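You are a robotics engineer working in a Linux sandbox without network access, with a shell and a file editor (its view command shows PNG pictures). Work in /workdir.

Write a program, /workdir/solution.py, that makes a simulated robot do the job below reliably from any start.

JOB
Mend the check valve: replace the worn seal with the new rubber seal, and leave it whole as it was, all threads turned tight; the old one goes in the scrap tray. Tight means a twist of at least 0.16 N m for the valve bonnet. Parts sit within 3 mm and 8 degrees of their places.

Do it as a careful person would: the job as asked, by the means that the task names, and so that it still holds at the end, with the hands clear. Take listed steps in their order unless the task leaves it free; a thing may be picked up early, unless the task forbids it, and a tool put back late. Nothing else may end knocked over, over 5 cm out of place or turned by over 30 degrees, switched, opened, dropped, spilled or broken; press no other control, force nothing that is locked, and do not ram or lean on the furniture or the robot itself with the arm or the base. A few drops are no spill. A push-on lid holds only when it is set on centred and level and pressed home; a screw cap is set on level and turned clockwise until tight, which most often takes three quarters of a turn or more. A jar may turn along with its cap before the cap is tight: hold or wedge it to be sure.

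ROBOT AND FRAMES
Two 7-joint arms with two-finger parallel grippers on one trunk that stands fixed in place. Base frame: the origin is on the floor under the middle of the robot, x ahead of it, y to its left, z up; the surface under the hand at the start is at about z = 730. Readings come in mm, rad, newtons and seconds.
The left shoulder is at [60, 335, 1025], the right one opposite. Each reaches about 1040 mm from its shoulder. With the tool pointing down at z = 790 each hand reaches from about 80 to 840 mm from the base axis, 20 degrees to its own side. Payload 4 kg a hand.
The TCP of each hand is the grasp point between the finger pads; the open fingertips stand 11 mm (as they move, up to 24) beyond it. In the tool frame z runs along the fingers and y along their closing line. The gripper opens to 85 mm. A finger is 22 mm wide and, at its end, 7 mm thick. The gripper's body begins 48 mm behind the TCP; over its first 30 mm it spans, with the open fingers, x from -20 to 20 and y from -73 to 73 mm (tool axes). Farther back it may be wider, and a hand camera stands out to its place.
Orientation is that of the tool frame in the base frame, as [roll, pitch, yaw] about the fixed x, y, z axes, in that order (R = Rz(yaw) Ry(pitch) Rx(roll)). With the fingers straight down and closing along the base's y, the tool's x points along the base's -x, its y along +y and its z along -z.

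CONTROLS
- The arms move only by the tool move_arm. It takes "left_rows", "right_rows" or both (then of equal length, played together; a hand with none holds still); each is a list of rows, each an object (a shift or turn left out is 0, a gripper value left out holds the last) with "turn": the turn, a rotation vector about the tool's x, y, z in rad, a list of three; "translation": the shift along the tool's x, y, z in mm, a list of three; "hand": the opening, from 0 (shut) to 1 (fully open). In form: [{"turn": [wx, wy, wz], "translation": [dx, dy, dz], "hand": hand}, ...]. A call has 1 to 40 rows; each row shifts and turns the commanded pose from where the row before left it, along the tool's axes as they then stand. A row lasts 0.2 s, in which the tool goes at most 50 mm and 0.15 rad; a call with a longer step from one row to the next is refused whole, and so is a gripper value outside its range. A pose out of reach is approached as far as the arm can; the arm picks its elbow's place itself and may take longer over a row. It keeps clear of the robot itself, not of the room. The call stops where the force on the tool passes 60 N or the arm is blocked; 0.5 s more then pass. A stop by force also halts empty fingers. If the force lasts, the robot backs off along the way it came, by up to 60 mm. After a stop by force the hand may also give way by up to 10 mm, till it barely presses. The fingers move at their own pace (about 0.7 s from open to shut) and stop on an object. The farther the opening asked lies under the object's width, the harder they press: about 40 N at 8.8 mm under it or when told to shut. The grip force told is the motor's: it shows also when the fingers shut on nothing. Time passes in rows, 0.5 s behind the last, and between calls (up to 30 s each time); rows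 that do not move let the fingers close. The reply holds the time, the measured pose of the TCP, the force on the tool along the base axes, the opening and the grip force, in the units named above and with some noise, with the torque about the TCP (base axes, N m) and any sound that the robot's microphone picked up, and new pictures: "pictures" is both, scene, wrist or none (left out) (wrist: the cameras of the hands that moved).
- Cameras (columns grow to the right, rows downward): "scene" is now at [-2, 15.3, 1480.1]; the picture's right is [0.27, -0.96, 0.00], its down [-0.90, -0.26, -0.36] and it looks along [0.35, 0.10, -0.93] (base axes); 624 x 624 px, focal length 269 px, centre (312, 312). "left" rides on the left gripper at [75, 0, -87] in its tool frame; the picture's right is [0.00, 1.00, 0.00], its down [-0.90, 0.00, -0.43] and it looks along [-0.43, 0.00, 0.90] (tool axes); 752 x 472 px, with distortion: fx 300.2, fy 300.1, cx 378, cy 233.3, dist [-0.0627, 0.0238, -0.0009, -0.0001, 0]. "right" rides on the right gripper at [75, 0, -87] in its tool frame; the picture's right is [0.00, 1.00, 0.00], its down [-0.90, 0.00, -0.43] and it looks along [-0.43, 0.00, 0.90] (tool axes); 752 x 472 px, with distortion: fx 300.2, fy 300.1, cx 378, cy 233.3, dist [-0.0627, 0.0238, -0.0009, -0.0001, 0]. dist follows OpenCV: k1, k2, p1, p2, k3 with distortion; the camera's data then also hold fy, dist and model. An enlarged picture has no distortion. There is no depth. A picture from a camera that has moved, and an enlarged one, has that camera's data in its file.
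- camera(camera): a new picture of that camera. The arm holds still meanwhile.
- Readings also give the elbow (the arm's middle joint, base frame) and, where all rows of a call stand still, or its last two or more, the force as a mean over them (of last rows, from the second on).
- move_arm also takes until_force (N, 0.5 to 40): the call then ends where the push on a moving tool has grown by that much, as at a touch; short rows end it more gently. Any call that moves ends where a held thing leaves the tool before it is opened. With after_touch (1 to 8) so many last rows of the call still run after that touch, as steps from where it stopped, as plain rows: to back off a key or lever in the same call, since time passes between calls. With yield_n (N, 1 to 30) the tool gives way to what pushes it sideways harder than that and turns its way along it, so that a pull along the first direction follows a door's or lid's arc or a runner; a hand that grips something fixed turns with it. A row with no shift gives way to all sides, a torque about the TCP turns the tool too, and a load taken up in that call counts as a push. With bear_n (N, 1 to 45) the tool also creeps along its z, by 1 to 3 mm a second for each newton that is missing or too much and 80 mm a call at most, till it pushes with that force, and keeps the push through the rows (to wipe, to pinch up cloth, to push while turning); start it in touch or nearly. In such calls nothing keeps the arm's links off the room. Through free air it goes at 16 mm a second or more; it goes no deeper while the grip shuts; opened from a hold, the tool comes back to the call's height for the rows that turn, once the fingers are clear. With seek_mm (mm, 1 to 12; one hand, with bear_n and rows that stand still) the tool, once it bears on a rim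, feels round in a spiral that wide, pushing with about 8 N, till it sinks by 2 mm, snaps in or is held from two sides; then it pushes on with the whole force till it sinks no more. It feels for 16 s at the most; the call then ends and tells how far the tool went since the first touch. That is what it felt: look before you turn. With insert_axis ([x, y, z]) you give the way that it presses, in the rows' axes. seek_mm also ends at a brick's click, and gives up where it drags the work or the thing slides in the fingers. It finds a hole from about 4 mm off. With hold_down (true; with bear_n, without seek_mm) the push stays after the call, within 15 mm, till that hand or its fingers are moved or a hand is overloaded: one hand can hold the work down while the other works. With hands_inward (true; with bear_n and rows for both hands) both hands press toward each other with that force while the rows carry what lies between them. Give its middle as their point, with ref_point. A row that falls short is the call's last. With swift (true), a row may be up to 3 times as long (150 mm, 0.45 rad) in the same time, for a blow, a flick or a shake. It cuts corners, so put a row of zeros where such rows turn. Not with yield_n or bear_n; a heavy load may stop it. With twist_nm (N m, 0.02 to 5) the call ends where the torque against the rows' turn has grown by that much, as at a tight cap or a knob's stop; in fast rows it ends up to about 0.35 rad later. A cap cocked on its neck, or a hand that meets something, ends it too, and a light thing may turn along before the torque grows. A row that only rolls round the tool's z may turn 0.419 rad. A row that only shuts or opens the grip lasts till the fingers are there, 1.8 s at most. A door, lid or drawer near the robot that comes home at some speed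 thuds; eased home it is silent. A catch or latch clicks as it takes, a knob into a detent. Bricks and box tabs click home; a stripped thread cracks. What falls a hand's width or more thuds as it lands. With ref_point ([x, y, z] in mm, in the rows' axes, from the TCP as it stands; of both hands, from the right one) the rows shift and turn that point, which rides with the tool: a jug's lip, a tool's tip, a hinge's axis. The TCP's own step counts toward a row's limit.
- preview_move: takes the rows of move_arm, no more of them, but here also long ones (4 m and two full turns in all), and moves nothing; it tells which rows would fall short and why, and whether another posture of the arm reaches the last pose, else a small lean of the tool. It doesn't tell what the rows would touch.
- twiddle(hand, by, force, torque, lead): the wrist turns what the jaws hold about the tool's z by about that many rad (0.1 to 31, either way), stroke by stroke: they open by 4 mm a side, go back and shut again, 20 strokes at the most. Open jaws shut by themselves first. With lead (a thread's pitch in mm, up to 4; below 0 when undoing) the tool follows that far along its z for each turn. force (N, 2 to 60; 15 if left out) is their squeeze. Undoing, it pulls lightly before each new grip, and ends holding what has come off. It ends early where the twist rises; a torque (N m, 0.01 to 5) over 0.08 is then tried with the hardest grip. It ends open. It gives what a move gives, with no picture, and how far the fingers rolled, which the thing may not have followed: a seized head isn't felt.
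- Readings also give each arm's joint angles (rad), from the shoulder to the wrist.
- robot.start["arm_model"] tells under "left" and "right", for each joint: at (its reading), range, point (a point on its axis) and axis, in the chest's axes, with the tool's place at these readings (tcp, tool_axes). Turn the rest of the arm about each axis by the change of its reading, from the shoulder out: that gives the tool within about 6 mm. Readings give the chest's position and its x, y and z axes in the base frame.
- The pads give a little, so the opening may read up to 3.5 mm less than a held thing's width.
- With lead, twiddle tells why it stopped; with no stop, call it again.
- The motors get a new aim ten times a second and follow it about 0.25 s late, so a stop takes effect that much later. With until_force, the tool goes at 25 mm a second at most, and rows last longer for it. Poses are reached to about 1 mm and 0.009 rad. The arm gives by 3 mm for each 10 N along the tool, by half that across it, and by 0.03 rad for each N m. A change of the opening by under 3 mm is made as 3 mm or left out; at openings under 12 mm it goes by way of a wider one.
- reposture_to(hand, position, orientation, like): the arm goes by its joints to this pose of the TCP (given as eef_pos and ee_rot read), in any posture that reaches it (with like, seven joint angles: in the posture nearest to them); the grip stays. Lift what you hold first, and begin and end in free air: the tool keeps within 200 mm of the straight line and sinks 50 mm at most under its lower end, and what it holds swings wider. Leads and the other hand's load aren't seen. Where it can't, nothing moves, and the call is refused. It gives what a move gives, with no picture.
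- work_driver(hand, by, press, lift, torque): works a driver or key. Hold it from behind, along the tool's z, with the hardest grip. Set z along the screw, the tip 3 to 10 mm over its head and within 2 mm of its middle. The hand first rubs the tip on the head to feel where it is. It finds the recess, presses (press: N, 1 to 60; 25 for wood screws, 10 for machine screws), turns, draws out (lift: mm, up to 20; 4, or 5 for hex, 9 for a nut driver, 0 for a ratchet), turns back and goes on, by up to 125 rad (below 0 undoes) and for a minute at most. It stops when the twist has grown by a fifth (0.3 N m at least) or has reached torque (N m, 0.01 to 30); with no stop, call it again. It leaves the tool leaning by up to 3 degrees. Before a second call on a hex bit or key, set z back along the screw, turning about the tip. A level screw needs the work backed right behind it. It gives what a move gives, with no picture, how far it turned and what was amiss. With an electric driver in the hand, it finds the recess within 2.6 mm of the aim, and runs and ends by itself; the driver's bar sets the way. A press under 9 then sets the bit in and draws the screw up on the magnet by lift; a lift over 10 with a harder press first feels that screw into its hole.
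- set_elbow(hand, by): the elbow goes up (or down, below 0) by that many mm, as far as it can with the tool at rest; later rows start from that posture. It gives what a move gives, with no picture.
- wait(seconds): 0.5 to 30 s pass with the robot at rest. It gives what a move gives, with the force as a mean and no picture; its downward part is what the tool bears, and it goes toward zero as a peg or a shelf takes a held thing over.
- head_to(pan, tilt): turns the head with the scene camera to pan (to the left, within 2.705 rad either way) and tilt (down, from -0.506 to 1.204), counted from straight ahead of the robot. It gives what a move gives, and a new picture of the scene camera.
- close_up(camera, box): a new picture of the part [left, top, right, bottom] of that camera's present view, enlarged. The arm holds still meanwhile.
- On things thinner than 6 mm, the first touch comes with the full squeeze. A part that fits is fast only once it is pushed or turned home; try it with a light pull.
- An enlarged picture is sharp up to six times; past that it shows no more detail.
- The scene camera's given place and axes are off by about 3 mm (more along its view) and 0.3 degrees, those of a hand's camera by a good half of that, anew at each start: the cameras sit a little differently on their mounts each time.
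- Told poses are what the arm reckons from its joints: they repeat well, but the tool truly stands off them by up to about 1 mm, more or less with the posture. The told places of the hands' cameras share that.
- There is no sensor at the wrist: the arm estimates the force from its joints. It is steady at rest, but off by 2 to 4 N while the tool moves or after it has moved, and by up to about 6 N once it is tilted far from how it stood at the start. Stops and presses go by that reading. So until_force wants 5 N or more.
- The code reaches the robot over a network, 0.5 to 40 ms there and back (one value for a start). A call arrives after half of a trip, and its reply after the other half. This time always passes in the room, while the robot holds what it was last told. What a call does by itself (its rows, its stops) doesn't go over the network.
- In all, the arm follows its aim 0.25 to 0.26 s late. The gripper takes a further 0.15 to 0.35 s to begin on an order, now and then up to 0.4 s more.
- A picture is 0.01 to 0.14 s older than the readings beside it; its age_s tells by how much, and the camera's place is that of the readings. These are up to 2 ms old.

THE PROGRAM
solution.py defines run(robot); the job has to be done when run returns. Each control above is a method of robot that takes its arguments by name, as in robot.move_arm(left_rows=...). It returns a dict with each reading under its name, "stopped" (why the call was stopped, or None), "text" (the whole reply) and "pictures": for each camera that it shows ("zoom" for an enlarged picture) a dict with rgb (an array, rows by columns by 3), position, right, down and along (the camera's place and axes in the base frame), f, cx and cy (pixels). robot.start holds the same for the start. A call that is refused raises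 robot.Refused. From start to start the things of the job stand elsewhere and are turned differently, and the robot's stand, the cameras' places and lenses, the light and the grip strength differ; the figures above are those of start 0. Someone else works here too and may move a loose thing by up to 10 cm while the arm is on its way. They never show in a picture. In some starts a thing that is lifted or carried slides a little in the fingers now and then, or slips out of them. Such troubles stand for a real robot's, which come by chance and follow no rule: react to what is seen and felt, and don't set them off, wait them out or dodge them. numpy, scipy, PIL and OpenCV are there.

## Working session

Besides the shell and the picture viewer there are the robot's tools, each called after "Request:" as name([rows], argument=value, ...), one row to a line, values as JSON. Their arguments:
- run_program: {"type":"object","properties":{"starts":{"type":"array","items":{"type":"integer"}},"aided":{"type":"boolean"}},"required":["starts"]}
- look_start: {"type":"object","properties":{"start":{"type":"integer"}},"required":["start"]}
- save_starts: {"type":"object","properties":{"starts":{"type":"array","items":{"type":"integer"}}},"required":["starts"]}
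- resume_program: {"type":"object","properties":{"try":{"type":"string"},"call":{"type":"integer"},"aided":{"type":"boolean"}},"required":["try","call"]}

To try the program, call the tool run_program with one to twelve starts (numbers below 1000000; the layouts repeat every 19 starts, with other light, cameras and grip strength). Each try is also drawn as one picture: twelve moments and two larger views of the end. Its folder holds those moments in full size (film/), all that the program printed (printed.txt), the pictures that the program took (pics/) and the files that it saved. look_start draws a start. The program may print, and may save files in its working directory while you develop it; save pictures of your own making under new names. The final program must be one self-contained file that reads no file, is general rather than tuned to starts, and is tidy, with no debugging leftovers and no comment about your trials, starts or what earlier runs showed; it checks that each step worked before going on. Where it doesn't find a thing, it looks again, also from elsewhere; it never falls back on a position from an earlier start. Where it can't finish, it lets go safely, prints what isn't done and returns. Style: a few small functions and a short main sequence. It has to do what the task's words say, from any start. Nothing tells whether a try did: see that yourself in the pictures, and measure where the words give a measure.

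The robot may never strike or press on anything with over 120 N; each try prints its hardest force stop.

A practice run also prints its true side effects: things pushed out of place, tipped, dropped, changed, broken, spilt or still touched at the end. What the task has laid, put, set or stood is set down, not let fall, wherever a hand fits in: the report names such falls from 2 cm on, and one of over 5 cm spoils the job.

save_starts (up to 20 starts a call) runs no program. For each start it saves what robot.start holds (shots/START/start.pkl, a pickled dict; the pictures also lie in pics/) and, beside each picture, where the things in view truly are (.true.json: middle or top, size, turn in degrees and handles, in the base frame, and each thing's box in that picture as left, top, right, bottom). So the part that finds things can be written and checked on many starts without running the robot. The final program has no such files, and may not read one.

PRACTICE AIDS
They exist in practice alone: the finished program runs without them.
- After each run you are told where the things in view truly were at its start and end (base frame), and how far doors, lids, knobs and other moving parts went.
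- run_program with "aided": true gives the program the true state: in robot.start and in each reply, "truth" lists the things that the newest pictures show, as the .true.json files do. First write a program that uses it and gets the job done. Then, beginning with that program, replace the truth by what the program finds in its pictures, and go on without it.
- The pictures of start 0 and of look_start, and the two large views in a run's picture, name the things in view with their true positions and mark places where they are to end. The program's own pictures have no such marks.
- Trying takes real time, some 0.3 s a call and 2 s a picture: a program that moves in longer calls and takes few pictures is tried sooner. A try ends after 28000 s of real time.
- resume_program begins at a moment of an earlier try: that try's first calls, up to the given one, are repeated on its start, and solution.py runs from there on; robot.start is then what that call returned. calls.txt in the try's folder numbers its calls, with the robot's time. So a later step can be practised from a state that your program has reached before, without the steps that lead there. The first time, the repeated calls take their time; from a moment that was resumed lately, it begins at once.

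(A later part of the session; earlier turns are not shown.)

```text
  [207] move_arm  t260.8 p[509.8, -0.2, 842.7] yaw-0.00 F[-0.1, 0.5, -0.9] Tz-0.11 w40.5/27.7 j7 1.91 
        ~ worn seal [510.0, 0.0, 824.0] yaw -105.0 tilt 1 [820.0, 829.0] rel [  0.2   0.2 -18.7]
  [208] move_arm  t262.6 p[510.3, -12.9, 837.6] yaw0.00 F[-1.6, 0.8, -0.2] Tz-0.15 w40.5/28.1 j7 2.13 
        ~ worn seal [511.0, -1.0, 824.0] yaw -109.0 tilt 40 [804.0, 844.0] rel [  0.7  11.9 -13.6]
  [209] move_arm  t264.2 p[509.8, -12.7, 866.6] yaw0.00 F[-2.0, 1.5, -0.9] Tz-0.30 w29.9/5.2 j7 2.13 
        ~ worn seal [510.0, 1.0, 850.0] yaw -109.0 tilt 37 [831.0, 869.0] rel [  0.2  13.7 -16.6]
  [210] move_arm  t265.1 p[509.7, -12.7, 866.4] yaw0.00 F[-2.3, 1.4, -0.8] Tz-0.31 w29.9/5.0 j7 2.13 
  [211] move_arm  t266.8 p[510.5, -0.0, 875.3] yaw-0.00 F[0.6, 0.0, 0.2] Tz-0.15 w29.9/4.5 j7 1.93 
        ~ worn seal [511.0, 0.0, 853.0] yaw -105.0 tilt 3 [847.0, 859.0] rel [  0.5   0.  -22.3]
TRIAL lift 0.7 29 w40.5/27.5 d18.5 | w29.9/5.2 d21.5 | w29.9/5.0 d21.4 | w29.9/4.5 d22.3
  [212] move_arm  t267.9 p[509.6, 0.2, 844.3] yaw0.00 F[-1.1, 1.8, 0.9] Tz-0.05 w38.4/23.3 j7 1.91 
        ~ worn seal [510.0, 0.0, 823.0] yaw -105.0 tilt 3 [817.0, 829.0] rel [  0.4  -0.2 -21.3]
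  [213] move_arm  t269.2 p[510.4, 0.2, 834.6] yaw0.00 F[-0.9, 1.0, 0.4] Tz-0.13 w55.9/0.1 j7 1.90 
        ~ worn seal [510.0, 0.0, 802.0] yaw -105.0 tilt 0 [798.0, 807.0] rel [ -0.4  -0.2 -32.6]
  [214] move_arm  t269.9 p[510.4, 0.2, 834.8] yaw0.00 F[-0.8, 1.0, 0.3] Tz-0.13 w55.9/0.1 j7 1.90

start 14: the program ran to its end; ended at 284 s after 229 calls; force stops 0; side effects: none; picture: runs/018_start14/film.png
truly, at the start (base frame, mm): rubber seal middle [386.0, -134.0, 734.0], turned 10.0 degrees; valve spring middle [460.0, 0.0, 830.0], turned -90.0 degrees; valve bonnet middle [460.0, 0.0, 827.0], turned -90.0 degrees; scrap top [450.0, 200.0, 734.0], turned -90.0 degrees; scrap tray middle [450.0, 200.0, 744.0], turned -90.0 degrees; check valve leaflet middle [644.0, 75.0, 863.0], turned -92.0 degrees; press lid middle [594.0, -316.0, 759.0], turned 4.0 degrees
truly, at the end (base frame, mm): rubber seal middle [386.0, -134.0, 734.0], turned 10.0 degrees; valve disc middle [330.0, -51.0, 739.0], turned -90.0 degrees; valve spring middle [330.0, -51.0, 753.0], turned -90.0 degrees; valve bonnet middle [332.0, 60.0, 770.0], turned 30.0 degrees; worn seal middle [460.0, 0.0, 802.0], turned 45.0 degrees; scrap top [440.0, 217.0, 734.0], turned -87.0 degrees; check valve leaflet middle [644.0, 75.0, 863.0], turned -92.0 degrees; scrap tray middle [440.0, 217.0, 744.0], turned -87.0 degrees; press lid middle [594.0, -316.0, 759.0], turned 4.0 degrees
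aw 45.0 tilt 180 [845.0, 854.0] rel [  0.2  -0.1 -21.8]
  [216] move_arm  t267.8 p[459.8, 0.1, 871.8] yaw-0.00 F[0.8, -1.8, -0.5] Tz-0.07 w27.3/8.3 j7 1.81 
TRIAL lift 0 24 w40.9/21.4 d18.4 | w27.3/8.0 d22.3 | w27.3/8.3 d22.3
  [217] move_arm  t269.0 p[459.8, 0.4, 844.3] yaw-0.00 F[0.9, -2.6, 0.1] Tz0.15 w37.5/22.8 j7 1.79 
        ~ worn seal [460.0, 0.0, 823.0] yaw 45.0 tilt 180 [818.0, 828.0] rel [  0.2  -0.4 -21.3]
  [218] move_arm  t270.2 p[460.2, 0.3, 835.3] yaw-0.00 F[1.1, -1.8, 1.0] Tz0.01 w56.1/0.1 j7 1.77 
        ~ worn seal [461.0, 0.0, 802.0] yaw 45.0 tilt 180 [798.0, 807.0] rel [  0.8  -0.3 -33.3]
  [219] move_arm  t270.9 p[460.3, 0.3, 835.4] yaw-0.00 F[1.2, -1.9, 0.9] Tz0.01 w56.1/0.1 j7 1.77 
  [220] move_arm  t271.7 p[459.5, 0.2, 821.6] yaw0.01 F[-0.5, -0.7, -0.8] Tz-0.02 w56.1/0.0 j7 1.76 
  [221] move_arm  t273.0 p[459.9, 0.0, 821.2] yaw0.01 F[-0.3, -0.5, -0.6] Tz-0.03 w40.3/22.0 j7 1.76 
        ~ worn seal [461.0, 0.0, 803.0] yaw 45.0 tilt 180 [798.0, 807.0] rel [  1.1   0.  -18.2]
  [222] move_arm  t273.8 p[459.8, -0.1, 842.8] yaw0.01 F[0.5, -0.2, -0.4] Tz-0.12 w40.3/21.2 j7 1.78 
        ~ worn seal [460.0, 0.0, 824.0] yaw 45.0 tilt 180 [820.0, 829.0] rel [  0.2   0.1 -18.8]
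  [223] move_arm  t276.2 p[460.1, -12.4, 836.6] yaw0.00 F[0.4, -0.8, -0.4] Tz0.06 w40.3/22.0 j7 1.94 
        ~ worn seal [461.0, -1.0, 823.0] yaw 37.0 tilt 140 [800.0, 845.0] rel [  0.9  11.4 -13.6]
  [224] move_arm  t278.1 p[459.4, -12.9, 866.5] yaw0.00 F[-0.2, -1.5, -1.5] Tz-0.07 w30.7/4.0 j7 1.96 
        ~ worn seal [460.0, 0.0, 850.0] yaw 38.0 tilt 141 [828.0, 872.0] rel [  0.6  12.9 -16.5]
  [225] move_arm  t279.1 p[459.4, -13.0, 866.4] yaw0.00 F[-0.2, -1.4, -1.6] Tz-0.06 w30.7/4.3 j7 1.96 
  [226] move_arm  t280.7 p[460.0, 0.3, 874.5] yaw-0.00 F[2.2, -1.4, -1.2] Tz-0.10 w30.7/4.6 j7 1.80 
        ~ worn seal [461.0, 0.0, 854.0] yaw 45.0 tilt 178 [848.0, 859.0] rel [  1.   -0.3 -20.5]
TRIAL lift 0.7 29 w40.3/22.0 d18.7 | w30.7/4.0 d20.9 | w30.7/4.3 d20.9 | w30.7/4.6 d21.0
  [227] move_arm  t282.0 p[460.0, 0.5, 845.1] yaw-0.00 F[1.0, -1.3, 0.0] Tz-0.29 w39.1/20.3 j7 1.78 
        ~ worn seal [461.0, 0.0, 825.0] yaw 45.0 tilt 179 [820.0, 830.0] rel [  1.   -0.5 -20.1]
  [228] move_arm  t283.5 p[459.9, 0.3, 834.9] yaw0.00 F[0.5, -0.2, 1.2] Tz-0.22 w56.4/0.0 j7 1.77 
        ~ worn seal [460.0, 0.0, 802.0] yaw 45.0 tilt 180 [798.0, 807.0] rel [  0.1  -0.3 -32.9]
  [229] move_arm  t284.2 p[459.9, 0.4, 835.0] yaw0.00 F[0.7, -0.3, 1.3] Tz-0.21 w56.4/0.0 j7 1.77

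start 16: the program ran to its end; ended at 276 s after 214 calls; force stops 0; side effects: none; picture: runs/018_start16/film.png
truly, at the start (base frame, mm): rubber seal middle [340.0, -300.0, 734.0], turned 36.0 degrees; valve spring middle [460.0, -100.0, 830.0], turned -90.0 degrees; valve bonnet middle [460.0, -100.0, 827.0], turned -90.0 degrees; scrap top [450.0, 100.0, 734.0], turned -90.0 degrees; press lid middle [594.0, -416.0, 759.0], turned 4.0 degrees; check valve leaflet middle [636.0, -31.0, 863.0], turned -93.0 degrees; scrap tray middle [450.0, 100.0, 744.0], turned -90.0 degrees; hinge pin middle [560.0, -565.0, 737.0], turned 104.0 degrees; hinge pin middle [560.0, -620.0, 737.0], turned 104.0 degrees
truly, at the end (base frame, mm): rubber seal middle [340.0, -300.0, 734.0], turned 36.0 degrees; valve disc middle [340.0, -20.0, 739.0], turned -99.0 degrees; valve spring middle [340.0, -20.0, 753.0], turned -108.0 degrees; valve bonnet middle [330.0, -160.0, 770.0], turned 31.0 degrees; worn seal middle [460.0, -100.0, 802.0], turned -75.0 degrees; scrap top [450.0, 100.0, 734.0], turned -90.0 degrees; check valve leaflet middle [636.0, -31.0, 863.0], turned -93.0 degrees; scrap tray middle [450.0, 100.0, 744.0], turned -90.0 degrees; press lid middle [594.0, -416.0, 759.0], turned 4.0 degrees

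  [201] move_arm  t261.0 p[459.9, -99.9, 871.4] yaw0.00 F[-3.1, -0.2, 0.0] Tz-0.17 w26.0/9.9 j7 1.84 
TRIAL lift 0 24 w40.4/36.0 d18.6 | w26.0/10.4 d21.4 | w26.0/9.9 d21.4
  [202] move_arm  t262.1 p[459.6, -99.9, 845.3] yaw0.00 F[-0.3, 0.6, -0.6] Tz-0.01 w37.6/36.6 j7 1.81 
        ~ worn seal [459.0, -100.0, 825.0] yaw -75.0 tilt 1 [820.0, 830.0] rel [ -0.6  -0.1 -20.3]
  [203] move_arm  t263.6 p[459.8, -100.0, 834.9] yaw0.00 F[-0.9, -0.7, 1.1] Tz-0.04 w56.4/0.1 j7 1.81 
        ~ worn seal [460.0, -100.0, 802.0] yaw -75.0 tilt 0 [798.0, 807.0] rel [  0.2   0.  -32.9]
  [204] move_arm  t264.3 p[459.9, -100.0, 835.1] yaw0.00 F[-0.8, -0.6, 1.2] Tz-0.03 w56.4/0.0 j7 1.81 
  [205] move_arm  t265.0 p[459.7, -100.5, 821.2] yaw-0.00 F[-1.1, 1.2, -0.5] Tz-0.12 w56.4/0.1 j7 1.78 
  [206] move_arm  t266.4 p[460.1, -100.4, 821.3] yaw-0.00 F[-1.9, 0.1, -0.7] Tz-0.14 w40.4/35.4 j7 1.78 
        ~ worn seal [460.0, -100.0, 803.0] yaw -75.0 tilt 0 [798.0, 807.0] rel [ -0.1   0.4 -18.3]
  [207] move_arm  t267.1 p[459.9, -100.6, 842.7] yaw0.00 F[-1.6, 0.2, 0.0] Tz0.01 w40.4/35.7 j7 1.81 
        ~ worn seal [460.0, -101.0, 824.0] yaw -75.0 tilt 0 [819.0, 829.0] rel [  0.1  -0.4 -18.7]
  [208] move_arm  t268.6 p[459.6, -112.4, 838.0] yaw-0.00 F[-0.2, 2.3, 0.3] Tz-0.19 w40.4/36.2 j7 2.11 
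        ~ worn seal [460.0, -100.0, 824.0] yaw -71.0 tilt 40 [804.0, 844.0] rel [  0.4  12.4 -14. ]
  [209] move_arm  t270.4 p[459.6, -112.6, 866.9] yaw-0.00 F[0.2, 1.6, 0.9] Tz-0.15 w30.8/5.0 j7 2.12 
        ~ worn seal [460.0, -98.0, 850.0] yaw -72.0 tilt 38 [831.0, 869.0] rel [  0.4  14.6 -16.9]
  [210] move_arm  t271.3 p[459.6, -112.7, 866.9] yaw-0.00 F[0.1, 1.7, 0.9] Tz-0.15 w30.4/4.7 j7 2.12 
  [211] move_arm  t273.0 p[460.7, -99.7, 875.3] yaw-0.00 F[-0.3, -1.4, -1.5] Tz-0.23 w30.4/4.7 j7 1.85 
        ~ worn seal [461.0, -100.0, 853.0] yaw -75.0 tilt 2 [848.0, 858.0] rel [  0.3  -0.3 -22.3]
TRIAL lift 0.7 29 w40.4/35.4 d18.8 | w30.8/5.0 d22.3 | w30.4/4.7 d22.4 | w30.4/4.7 d22.3
  [212] move_arm  t274.2 p[459.9, -99.7, 844.8] yaw-0.00 F[-2.8, -1.2, 0.2] Tz-0.01 w38.4/27.3 j7 1.82 
        ~ worn seal [460.0, -100.0, 823.0] yaw -75.0 tilt 2 [818.0, 829.0] rel [  0.1  -0.3 -21.8]
  [213] move_arm  t275.4 p[459.9, -100.1, 834.5] yaw-0.00 F[-0.2, -1.9, -1.5] Tz-0.03 w56.0/0.0 j7 1.81 
        ~ worn seal [460.0, -100.0, 802.0] yaw -75.0 tilt 0 [798.0, 807.0] rel [  0.1   0.1 -32.5]
  [214] move_arm  t276.1 p[459.9, -100.1, 834.6] yaw-0.00 F[-0.2, -1.9, -1.5] Tz-0.03 w56.0/0.2 j7 1.81
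```

```bash
cd /workdir; for d in runs/018_*; do echo $d; grep -h "TRIAL\|ON TABLE\|Setback\|MOVED" $d/printed.txt | cut -c1-150; done
```

```text
runs/018_start10
TRIAL probe 0 24 w42.2/28.9 d19.1 | z=836 | w33.7/19.5 d21.3 | w39.1/29.6 d21.3
TRIAL probe 0.7 24 w42.2/29.0 d19.0 | z=836 | w36.4/29.5 d19.6 | w40.1/29.3 d19.4 | w26.9/10.0 d21.8
TRIAL lift 0 12 w42.2/28.8 d19.1 | w22.8/27.0 d22.8 | w22.8/27.8 d22.9
TRIAL lift 0.7 12 w42.2/29.2 d18.8 | w22.8/28.1 d22.0 | w22.8/27.8 d22.0 | w22.8/28.8 d22.2
TRIAL lift 0.7 24 w42.2/28.8 d19.2 | w26.5/10.3 d21.7 | w26.5/10.7 d21.6 | w26.5/11.0 d21.7
TRIAL lift 0.7 37 w41.5/16.7 d18.3 | w36.0/2.1 d20.4 | w36.0/2.4 d20.5 | w28.6/7.9 d22.5 | w28.6/7.7 d22.3
TRIAL lift 0 24 w41.1/28.9 d18.7 | w26.5/9.2 d21.6 | w26.5/9.6 d21.9
TRIAL lift 0.7 29 w40.5/28.7 d18.2 | w28.6/5.9 d21.7 | w30.3/4.6 d22.1 | w30.3/4.2 d21.8
TRIAL lift 0 12 w40.5/28.8 d19.0 | w22.1/25.9 d21.9 | w22.1/26.6 d21.9
TRIAL lift 0.7 12 w40.5/29.4 d19.2 | w22.4/27.6 d22.6 | w22.4/26.9 d22.8 | w22.4/26.9 d22.8
TRIAL lift 0.7 24 w41.1/28.3 d19.3 | w26.5/9.8 d21.5 | w26.5/9.3 d21.4 | w26.5/9.9 d22.1
TRIAL lift 0.7 37 w40.5/11.9 d19.0 | w36.4/1.0 d21.3 | w36.4/1.4 d20.9 | w27.5/7.6 d23.0 | w27.5/7.2 d23.1
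TRIAL lift 0 24 w40.5/28.6 d18.3 | w26.5/9.4 d21.3 | w26.5/9.4 d21.7
TRIAL lift 0.7 29 w40.5/29.0 d18.9 | w30.9/4.6 d21.2 | w30.9/3.9 d21.5 | w30.9/4.6 d20.8
runs/018_start11
TRIAL probe 0 24 w41.9/41.6 d18.8 | z=836 | w30.0/15.6 d21.5 | w38.0/42.2 d21.4
TRIAL probe 0.7 24 w41.9/42.3 d18.7 | z=839 | w27.1/9.7 d21.2 | w26.7/10.5 d21.4 | w26.7/10.7 d21.2
TRIAL lift 0 12 w41.9/41.9 d19.4 | w22.1/34.3 d22.5 | w22.1/34.2 d22.9
TRIAL lift 0.7 12 w41.9/41.8 d18.6 | w22.1/36.1 d22.3 | w22.1/35.9 d22.0 | w22.1/36.1 d22.3
TRIAL lift 0.7 24 w41.6/41.7 d18.6 | w26.7/10.8 d21.8 | w26.7/10.7 d21.7 | w26.7/11.0 d21.3
TRIAL lift 0.7 37 w41.2/20.1 d18.3 | w36.3/1.0 d21.0 | w36.3/2.3 d21.2 | w28.4/7.9 d23.8 | w28.4/7.6 d23.7
TRIAL lift 0 24 w41.9/41.6 d19.0 | w26.7/10.1 d22.1 | w26.7/10.0 d21.9
TRIAL lift 0.7 29 w41.9/41.4 d19.2 | w30.4/4.8 d21.8 | w30.4/6.0 d21.2 | w30.4/5.9 d21.3
TRIAL lift 0 12 w40.9/42.1 d19.2 | w21.1/35.2 d22.4 | w21.1/35.6 d22.3
TRIAL lift 0.7 12 w40.3/41.7 d19.0 | w21.4/33.5 d22.9 | w21.4/33.6 d22.9 | w21.4/34.2 d22.8
TRIAL lift 0.7 24 w40.9/41.6 d19.1 | w26.1/10.3 d22.1 | w26.1/10.3 d22.0 | w26.1/9.9 d22.3
TRIAL lift 0.7 37 w40.3/14.7 d18.8 | w37.3/1.2 d21.2 | w37.0/0.9 d21.0 | w27.7/7.0 d23.7 | w27.7/6.9 d23.5
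TRIAL lift 0 24 w40.9/41.5 d18.8 | w26.4/9.2 d20.8 | w26.4/9.8 d20.7
TRIAL lift 0.7 29 w40.3/42.2 d18.5 | w30.4/4.7 d21.5 | w30.4/5.0 d21.0 | w30.4/4.6 d20.6
runs/018_start12
TRIAL probe 0 24 w42.1/34.6 d18.6 | z=836 | w31.2/18.2 d20.7 | w35.1/26.5 d21.7
TRIAL probe 0.7 24 w42.1/35.0 d18.3 | z=836 | w33.9/25.5 d19.7 | w39.4/34.9 d19.4 | w26.9/10.9 d21.7
TRIAL lift 0 12 w42.1/35.2 d19.1 | w22.2/30.9 d22.4 | w22.2/31.1 d22.2
TRIAL lift 0.7 12 w42.1/34.5 d18.5 | w22.2/34.1 d23.0 | w22.2/33.3 d23.1 | w22.2/33.8 d22.6
TRIAL lift 0.7 24 w41.7/34.8 d19.9 | w26.9/11.1 d23.1 | w26.5/11.2 d23.1 | w26.9/11.0 d23.7
TRIAL lift 0.7 37 w42.1/20.4 d18.9 | w35.9/2.2 d21.4 | w35.9/2.3 d21.5 | w28.5/7.2 d23.2 | w28.5/7.1 d23.1
TRIAL lift 0 24 w42.1/34.6 d18.5 | w26.9/10.3 d20.9 | w26.9/9.8 d21.3
TRIAL lift 0.7 29 w41.7/34.8 d19.5 | w30.8/5.4 d21.3 | w30.8/5.1 d21.3 | w30.8/4.9 d21.4
TRIAL lift 0 12 w41.7/34.7 d19.0 | w21.8/32.6 d23.0 | w21.8/32.6 d22.7
TRIAL lift 0.7 12 w41.3/34.8 d18.6 | w21.8/29.9 d21.6 | w21.8/30.5 d21.6 | w21.8/30.1 d22.2
TRIAL lift 0.7 24 w41.0/35.3 d17.8 | w26.1/10.4 d19.7 | w26.1/9.7 d20.3 | w26.1/10.4 d20.3
TRIAL lift 0.7 37 w40.6/13.4 d19.3 | w36.3/1.3 d21.0 | w36.3/1.2 d21.2 | w27.7/7.7 d24.3 | w27.7/6.6 d23.7
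TRIAL lift 0 24 w40.6/35.1 d19.4 | w26.1/10.0 d22.1 | w26.1/10.5 d22.1
TRIAL lift 0.7 29 w40.6/35.2 d18.8 | w29.6/0.0 d53.5 | w29.6/0.1 d53.4 | w29.6/0.0 d69.7
runs/018_start13
TRIAL probe 0 24 w42.1/27.9 d18.9 | z=836 | w33.6/22.4 d21.9 | w38.0/28.0 d21.8
TRIAL probe 0.7 24 w42.1/27.8 d18.9 | z=836 | w34.7/25.2 d19.7 | w38.9/28.4 d19.6 | w26.5/11.0 d21.9
TRIAL lift 0 12 w42.1/28.2 d18.4 | w22.8/27.9 d22.6 | w22.8/27.9 d22.3
TRIAL lift 0.7 12 w42.1/27.6 d19.1 | w23.2/26.7 d22.8 | w22.8/27.2 d22.4 | w22.8/27.1 d22.6
TRIAL lift 0.7 24 w41.6/27.7 d17.5 | w26.0/10.8 d19.4 | w26.0/10.2 d19.8 | w26.0/10.2 d20.5
TRIAL lift 0.7 37 w40.7/16.5 d17.8 | w35.2/1.9 d20.0 | w35.2/2.4 d19.5 | w28.1/7.4 d21.7 | w28.1/7.0 d21.6
TRIAL lift 0 24 w40.5/27.7 d19.6 | w26.0/9.9 d24.5 | w26.0/10.3 d24.8
TRIAL lift 0.7 29 w40.5/28.1 d19.3 | w28.3/6.8 d22.1 | w28.3/7.2 d22.0 | w28.3/6.8 d22.6
TRIAL lift 0 12 w40.5/27.8 d19.1 | w22.1/26.1 d22.5 | w22.1/26.2 d22.9
TRIAL lift 0.7 12 w40.7/27.7 d18.9 | w22.1/26.8 d21.5 | w22.1/27.3 d22.2 | w22.1/26.2 d22.0
TRIAL lift 0.7 24 w40.5/27.9 d18.9 | w25.5/11.3 d21.6 | w26.5/10.0 d21.6 | w26.0/9.8 d21.5
TRIAL lift 0.7 37 w40.5/13.4 d18.8 | w36.1/1.6 d20.9 | w36.1/1.5 d20.8 | w28.1/7.0 d22.9 | w28.1/6.9 d23.2
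TRIAL lift 0 24 w40.5/27.9 d18.4 | w26.5/8.8 d22.7 | w26.5/9.3 d22.7
TRIAL lift 0.7 29 w40.5/27.5 d18.5 | w29.9/5.2 d21.5 | w29.9/5.0 d21.4 | w29.9/4.5 d22.3
runs/018_start14
TRIAL probe 0 24 w41.9/21.7 d18.0 | z=836 | w29.1/9.4 d21.6 | w34.1/19.7 d22.1
TRIAL probe 0.7 24 w41.9/21.7 d18.8 | z=836 | w37.2/21.6 d19.7 | w39.7/22.7 d19.7 | w27.6/8.8 d22.1
TRIAL lift 0 12 w41.9/22.2 d19.1 | w23.6/21.4 d23.6 | w23.6/22.2 d23.6
TRIAL lift 0.7 12 w41.9/22.3 d19.0 | w23.6/21.3 d23.4 | w23.6/21.4 d23.5 | w23.6/21.8 d23.1
TRIAL lift 0.7 24 w41.9/21.7 d19.2 | w27.6/8.9 d21.6 | w27.6/8.7 d21.6 | w27.6/8.5 d21.9
TRIAL lift 0.7 37 w41.9/12.6 d19.2 | w36.3/1.7 d22.3 | w36.3/2.3 d22.6 | w26.4/0.0 d126.4 | w26.4/0.1 d140.0
ON TABLE {'name': 'worn seal', 'centre': [394.0, 103.0, 734.0], 'size': [42.0, 42.0, 9.0], 'yaw': -54.0, 'tilt': 180, 'foot_top_z': [730.0, 739.0]}
TRIAL lift 0 24 w40.3/22.0 d18.6 | w27.3/8.4 d22.3 | w27.3/8.2 d21.9
TRIAL lift 0.7 29 w40.3/21.6 d18.6 | w31.3/4.3 d21.9 | w31.3/4.1 d22.1 | w31.3/4.1 d22.5
TRIAL lift 0 12 w40.3/21.7 d18.1 | w22.9/21.8 d21.6 | w22.9/21.3 d21.9
TRIAL lift 0.7 12 w40.3/21.4 d19.1 | w22.9/21.5 d21.9 | w22.9/21.0 d22.1 | w22.9/20.9 d21.7
TRIAL lift 0.7 24 w40.3/21.8 d18.5 | w27.3/7.9 d21.1 | w27.3/8.1 d21.0 | w27.3/8.4 d20.6
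TRIAL lift 0.7 37 w40.3/8.6 d18.8 | w36.9/1.3 d22.1 | w36.9/1.4 d22.2 | w29.1/7.6 d24.3 | w29.1/7.1 d24.4
TRIAL lift 0 24 w40.9/21.4 d18.4 | w27.3/8.0 d22.3 | w27.3/8.3 d22.3
TRIAL lift 0.7 29 w40.3/22.0 d18.7 | w30.7/4.0 d20.9 | w30.7/4.3 d20.9 | w30.7/4.6 d21.0
runs/018_start16
TRIAL probe 0 24 w42.0/35.9 d18.2 | z=833 | w37.6/36.0 d19.2 | w41.6/35.6 d18.7
TRIAL probe 0.7 24 w42.0/36.1 d18.6 | z=836 | w36.8/37.0 d19.6 | w39.6/36.1 d19.5 | w26.8/10.2 d21.5
TRIAL lift 0 12 w42.0/35.5 d19.0 | w22.0/32.0 d22.0 | w22.0/31.8 d22.5
TRIAL lift 0.7 12 w42.0/36.0 d19.1 | w22.4/31.6 d22.3 | w22.4/31.5 d22.2 | w22.4/31.5 d22.1
TRIAL lift 0.7 24 w40.4/35.9 d18.4 | w26.8/9.1 d21.1 | w26.8/9.3 d21.1 | w26.8/8.6 d21.1
TRIAL lift 0.7 37 w40.4/13.7 d18.6 | w36.8/1.7 d20.9 | w36.8/0.9 d20.9 | w27.6/7.8 d23.9 | w27.6/8.2 d23.9
TRIAL lift 0 24 w40.4/35.8 d18.8 | w26.8/9.1 d21.9 | w26.8/9.0 d21.7
TRIAL lift 0.7 29 w40.4/35.5 d18.7 | w30.4/4.2 d20.7 | w30.4/4.6 d20.7 | w30.4/4.4 d20.6
TRIAL lift 0 12 w40.4/35.9 d18.7 | w21.2/32.7 d21.6 | w21.2/32.7 d22.4
TRIAL lift 0.7 12 w40.4/35.6 d19.0 | w21.6/31.9 d17.0 | w21.6/31.8 d17.0 | w21.6/31.6 d17.0
TRIAL lift 0.7 24 w40.8/35.9 d18.8 | w26.8/9.0 d21.7 | w26.8/9.5 d21.7 | w26.8/9.1 d21.9
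TRIAL lift 0.7 37 w40.4/13.7 d18.5 | w36.8/1.2 d20.5 | w36.8/1.5 d20.4 | w28.0/7.4 d22.9 | w28.0/7.3 d22.7
TRIAL lift 0 24 w40.4/36.0 d18.6 | w26.0/10.4 d21.4 | w26.0/9.9 d21.4
TRIAL lift 0.7 29 w40.4/35.4 d18.8 | w30.8/5.0 d22.3 | w30.4/4.7 d22.4 | w30.4/4.7 d22.3
runs/018_start2
TRIAL probe 0 24 w42.0/43.8 d18.8 | z=836 | w26.7/9.6 d21.5 | w26.7/9.9 d21.4
TRIAL probe 0.7 24 w42.0/43.2 d18.5 | z=836 | w36.9/44.8 d19.4 | w38.1/44.9 d19.4 | w26.7/10.6 d21.2
TRIAL lift 0 12 w42.0/43.5 d19.3 | w21.6/39.2 d22.2 | w21.6/39.3 d22.6
TRIAL lift 0.7 12 w42.0/43.3 d18.2 | w21.6/38.0 d20.8 | w21.6/38.6 d21.0 | w21.6/38.1 d21.3
TRIAL lift 0.7 24 w42.0/43.3 d18.6 | w27.3/10.1 d21.7 | w27.3/10.1 d21.2 | w27.3/9.6 d21.4
TRIAL lift 0.7 37 w42.0/18.3 d18.6 | w37.2/1.7 d20.2 | w37.2/1.3 d20.0 | w27.9/8.5 d22.8 | w27.9/8.5 d22.6
TRIAL lift 0 24 w42.0/43.8 d18.9 | w26.7/10.4 d20.4 | w26.7/9.5 d20.6
TRIAL lift 0.7 29 w41.7/43.6 d18.8 | w30.9/4.9 d21.1 | w30.9/5.1 d21.4 | w30.9/4.8 d21.3
TRIAL lift 0 12 w41.1/44.0 d19.1 | w21.3/36.7 d21.4 | w21.3/36.9 d21.5
TRIAL lift 0.7 12 w40.5/43.3 d18.9 | w21.3/35.7 d20.9 | w21.3/35.7 d21.4 | w21.3/35.9 d21.0
TRIAL lift 0.7 24 w40.5/43.8 d19.0 | w26.4/9.7 d21.6 | w26.4/10.0 d21.6 | w26.4/9.4 d21.6
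TRIAL lift 0.7 37 w40.8/13.8 d18.0 | w37.5/1.1 d20.0 | w37.2/0.7 d19.8 | w27.9/7.7 d24.3 | w27.9/7.6 d23.8
TRIAL lift 0 24 w40.5/43.5 d19.4 | w26.4/8.8 d22.7 | w26.4/9.2 d22.7
TRIAL lift 0.7 29 w40.5/44.2 d18.9 | w29.1/6.3 d19.9 | w30.0/5.2 d19.9 | w30.0/5.0 d20.0
runs/018_start3
TRIAL probe 0 24 w42.0/36.4 d19.3 | z=836 | w33.6/27.4 d21.1 | w39.6/37.9 d21.4
TRIAL probe 0.7 24 w42.0/37.0 d18.6 | z=836 | w32.9/26.6 d19.9 | w40.0/35.9 d19.3 | w26.4/11.6 d21.8
TRIAL lift 0 12 w42.0/36.5 d19.0 | w22.1/33.8 d22.0 | w22.1/34.0 d22.0
TRIAL lift 0.7 12 w42.0/37.1 d19.0 | w12.4/0.2 d50.1 | w12.4/0.0 d50.8 | w12.4/0.1 d69.3
TRIAL lift 0.7 24 w40.4/36.8 d18.7 | w25.6/11.6 d23.4 | w26.4/10.1 d23.4 | w26.4/9.9 d23.5
TRIAL lift 0.7 37 w40.8/14.0 d19.0 | w36.8/1.5 d21.2 | w36.8/1.6 d21.2 | w27.6/7.5 d23.9 | w27.6/7.7 d23.4
TRIAL lift 0 24 w40.4/37.0 d18.7 | w25.2/12.7 d22.5 | w26.4/9.6 d22.5
TRIAL lift 0.7 29 w40.4/37.0 d18.6 | w30.4/5.0 d21.4 | w30.4/4.8 d21.5 | w30.4/4.7 d22.0
TRIAL lift 0 12 w40.4/36.4 d19.1 | w21.6/31.7 d22.5 | w21.6/31.8 d22.0
TRIAL lift 0.7 12 w40.4/36.6 d18.4 | w21.6/34.0 d21.4 | w21.6/34.1 d21.3 | w21.1/33.1 d21.8
TRIAL lift 0.7 24 w40.8/37.3 d18.7 | w25.9/10.4 d22.1 | w25.9/9.9 d21.9 | w25.9/10.6 d21.8
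TRIAL lift 0.7 37 w40.4/15.0 d18.5 | w36.4/1.6 d21.1 | w36.4/0.9 d21.2 | w27.6/7.2 d23.3 | w27.6/7.8 d23.6
TRIAL lift 0 24 w40.8/36.1 d19.1 | w26.4/9.4 d21.5 | w26.4/9.6 d21.9
TRIAL lift 0.7 29 w40.8/37.1 d19.3 | w30.4/4.2 d20.9 | w30.4/4.6 d21.6 | w30.4/4.4 d21.3
runs/018_start4
TRIAL probe 0 24 w42.0/29.7 d17.8 | z=836 | w27.6/8.7 d21.0 | w30.4/17.1 d21.3
TRIAL probe 0.7 24 w42.0/29.9 d19.5 | z=839 | w27.6/8.4 d21.4 | w27.2/10.7 d22.4 | w27.2/9.7 d22.2
TRIAL lift 0 12 w42.0/29.8 d19.7 | w22.4/28.2 d22.8 | w22.4/28.1 d22.8
TRIAL lift 0.7 12 w42.0/29.9 d19.1 | w11.6/0.0 d43.2 | w11.6/0.0 d51.6 | w11.6/0.1 d69.6
TRIAL lift 0.7 24 w41.6/30.5 d19.4 | w27.2/10.0 d22.8 | w27.2/9.9 d22.8 | w27.2/10.1 d23.3
TRIAL lift 0.7 37 w41.2/12.0 d18.4 | w37.2/1.1 d20.7 | w37.2/1.3 d20.5 | w27.9/7.0 d22.5 | w27.9/7.0 d22.3
TRIAL lift 0 24 w40.5/30.3 d18.6 | w26.8/8.8 d21.5 | w26.8/9.0 d22.2
TRIAL lift 0.7 29 w40.5/29.6 d19.2 | w30.4/4.4 d21.9 | w30.4/3.9 d21.4 | w30.4/5.0 d22.2
TRIAL lift 0 12 w40.5/29.8 d19.7 | w22.0/28.3 d23.0 | w22.0/27.7 d22.7
TRIAL lift 0.7 12 w40.9/29.8 d18.8 | w22.0/28.1 d21.4 | w22.0/27.7 d21.6 | w22.0/27.8 d21.4
TRIAL lift 0.7 24 w40.5/29.6 d18.7 | w27.2/8.9 d21.6 | w27.2/9.0 d22.0 | w27.2/9.0 d22.0
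TRIAL lift 0.7 37 w40.5/11.6 d18.8 | w35.9/0.1 d60.7 | w35.9/0.0 d60.7 | w26.0/0.0 d60.7 | w26.0/0.1 d70.0
TRIAL lift 0 24 w40.9/29.2 d18.6 | w26.8/8.1 d21.2 | w26.8/8.9 d21.0
TRIAL lift 0.7 29 w40.5/30.0 d19.1 | w30.4/4.1 d21.0 | w30.4/4.5 d21.2 | w30.4/4.8 d21.1
runs/018_start5
TRIAL probe 0 24 w42.2/40.6 d19.2 | z=836 | w35.7/33.8 d21.4 | w38.8/40.2 d20.9
TRIAL probe 0.7 24 w42.2/40.6 d18.8 | z=839 | w25.5/13.0 d21.5 | w26.5/10.8 d22.2 | w26.5/12.0 d22.1
TRIAL lift 0 12 w41.5/40.9 d18.6 | w22.1/35.5 d21.9 | w22.1/36.0 d21.9
TRIAL lift 0.7 12 w41.1/40.9 d18.6 | w21.8/36.7 d22.1 | w21.8/36.6 d22.3 | w21.8/36.1 d22.2
TRIAL lift 0.7 24 w40.5/40.7 d19.1 | w25.8/11.0 d22.1 | w25.8/10.6 d21.9 | w25.8/10.3 d21.9
TRIAL lift 0.7 37 w40.5/20.2 d19.0 | w35.7/1.6 d21.2 | w35.7/1.7 d21.3 | w27.5/7.2 d22.7 | w27.5/7.4 d23.4
TRIAL lift 0 24 w40.5/41.1 d19.4 | w25.2/11.2 d23.7 | w25.8/10.5 d23.9
TRIAL lift 0.7 29 w40.5/40.6 d18.5 | w30.3/7.5 d21.3 | w29.9/4.9 d22.2 | w29.6/5.2 d21.9
TRIAL lift 0 12 w40.5/41.0 d18.8 | w21.1/35.9 d22.2 | w21.1/34.3 d21.7
TRIAL lift 0.7 12 w40.5/40.7 d18.9 | w21.8/36.7 d23.6 | w21.8/36.2 d23.3 | w21.8/36.0 d23.2
TRIAL lift 0.7 24 w40.8/40.9 d19.5 | w24.8/13.3 d23.0 | w22.8/0.1 d157.4 | w22.8/0.1 d141.2
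ON TABLE {'name': 'worn seal', 'centre': [507.0, 49.0, 734.0], 'size': [42.0, 42.0, 9.0], 'yaw': -102.0, 'tilt': 0, 'foot_top_z': [730.0, 739.0]}
TRIAL lift 0.7 37 w41.5/23.0 d19.1 | w35.4/1.2 d21.1 | w35.4/1.8 d21.1 | w27.5/8.3 d22.5 | w27.5/7.9 d22.6
TRIAL lift 0 24 w40.5/40.7 d19.0 | w26.5/9.4 d21.5 | w25.2/11.7 d21.8
TRIAL lift 0.7 29 w40.5/41.3 d18.8 | w29.6/5.5 d21.2 | w29.6/5.1 d21.1 | w29.6/5.2 d21.2
runs/018_start8
TRIAL probe 0 24 w41.9/37.7 d19.6 | z=836 | w30.8/17.9 d21.6 | w38.0/37.6 d21.4
TRIAL probe 0.7 24 w41.9/38.1 d19.0 | z=839 | w25.9/12.1 d21.6 | w25.9/11.8 d21.6 | w26.5/11.5 d21.7
TRIAL lift 0 12 w41.9/37.8 d18.8 | w22.0/34.2 d21.7 | w22.0/34.4 d22.1
TRIAL lift 0.7 12 w41.9/37.6 d19.4 | w12.1/0.1 d43.3 | w12.1/0.2 d50.1 | w12.1/0.0 d69.8
TRIAL lift 0.7 24 w40.9/37.7 d18.5 | w25.9/11.0 d21.0 | w25.9/10.9 d21.0 | w25.9/10.1 d21.0
TRIAL lift 0.7 37 w40.3/18.5 d19.1 | w35.6/1.8 d20.8 | w35.6/1.7 d20.8 | w27.5/7.3 d22.6 | w27.5/7.3 d23.0
TRIAL lift 0 24 w40.3/38.3 d19.0 | w25.6/11.2 d23.3 | w25.9/10.0 d23.3
TRIAL lift 0.7 29 w40.3/38.0 d18.4 | w29.2/6.1 d21.1 | w29.2/5.7 d21.1 | w29.2/5.4 d21.7
TRIAL lift 0 12 w40.3/37.5 d18.6 | w21.2/33.4 d22.0 | w21.2/33.2 d22.0
TRIAL lift 0.7 12 w40.3/37.6 d19.5 | w21.6/33.2 d22.4 | w21.6/33.4 d22.3 | w21.6/32.9 d22.8
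TRIAL lift 0.7 24 w40.3/38.1 d19.0 | w27.2/0.0 d41.3 | w24.5/0.0 d48.8 | w24.5/0.2 d69.4
TRIAL lift 0.7 37 w40.3/18.8 d18.9 | w35.6/1.2 d21.4 | w35.6/1.8 d21.4 | w25.9/0.1 d45.1 | w25.9/0.1 d69.6
TRIAL lift 0 24 w40.9/38.0 d18.8 | w25.6/10.8 d22.4 | w26.5/10.4 d22.5
TRIAL lift 0.7 29 w40.9/37.9 d18.9 | w34.0/1.7 d57.7 | w28.8/0.0 d57.7 | w28.8/0.0 d71.5
runs/018_start9
TRIAL probe 0 24 w42.0/26.6 d18.8 | z=836 | w34.4/22.4 d21.0 | w37.6/27.5 d21.5
TRIAL probe 0.7 24 w42.0/26.7 d18.9 | z=839 | w28.1/10.3 d21.8 | w26.8/10.5 d22.5 | w26.8/10.5 d23.2
TRIAL lift 0 12 w42.0/27.2 d18.7 | w22.8/26.1 d22.9 | w22.8/25.3 d22.6
TRIAL lift 0.7 12 w42.0/26.5 d19.4 | w12.4/0.1 d43.3 | w12.4/0.2 d50.0 | w12.4/0.0 d70.2
TRIAL lift 0.7 24 w41.5/26.7 d18.2 | w26.4/10.8 d20.7 | w26.4/11.1 d20.6 | w26.4/10.7 d21.0
TRIAL lift 0.7 37 w41.2/15.7 d19.0 | w35.5/1.4 d21.9 | w35.5/1.7 d21.6 | w28.3/7.1 d23.7 | w28.3/7.1 d23.2
TRIAL lift 0 24 w40.4/26.5 d18.9 | w25.6/11.0 d22.3 | w26.4/9.3 d22.8
TRIAL lift 0.7 29 w40.4/26.5 d19.0 | w30.4/5.3 d22.7 | w30.4/4.5 d22.8 | w30.4/4.4 d22.1
TRIAL lift 0 12 w40.4/26.5 d18.0 | w22.1/25.7 d21.5 | w22.1/25.7 d21.4
TRIAL lift 0.7 12 w40.4/26.6 d18.4 | w22.3/24.6 d22.9 | w22.3/24.4 d22.8 | w22.3/24.8 d22.7
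TRIAL lift 0.7 24 w40.4/26.6 d19.3 | w26.8/8.6 d22.8 | w26.4/9.3 d22.2 | w26.4/9.3 d21.7
TRIAL lift 0.7 37 w40.4/14.0 d19.0 | w35.5/2.3 d22.0 | w35.5/0.9 d22.0 | w28.1/6.9 d23.8 | w28.1/7.2 d23.2
TRIAL lift 0 24 w40.8/26.8 d18.4 | w26.4/9.3 d21.6 | w26.4/8.9 d22.1
TRIAL lift 0.7 29 w40.4/26.5 d18.8 | w24.8/13.4 d23.4 | w29.2/0.1 d52.6 | w29.2/0.1 d69.6
```

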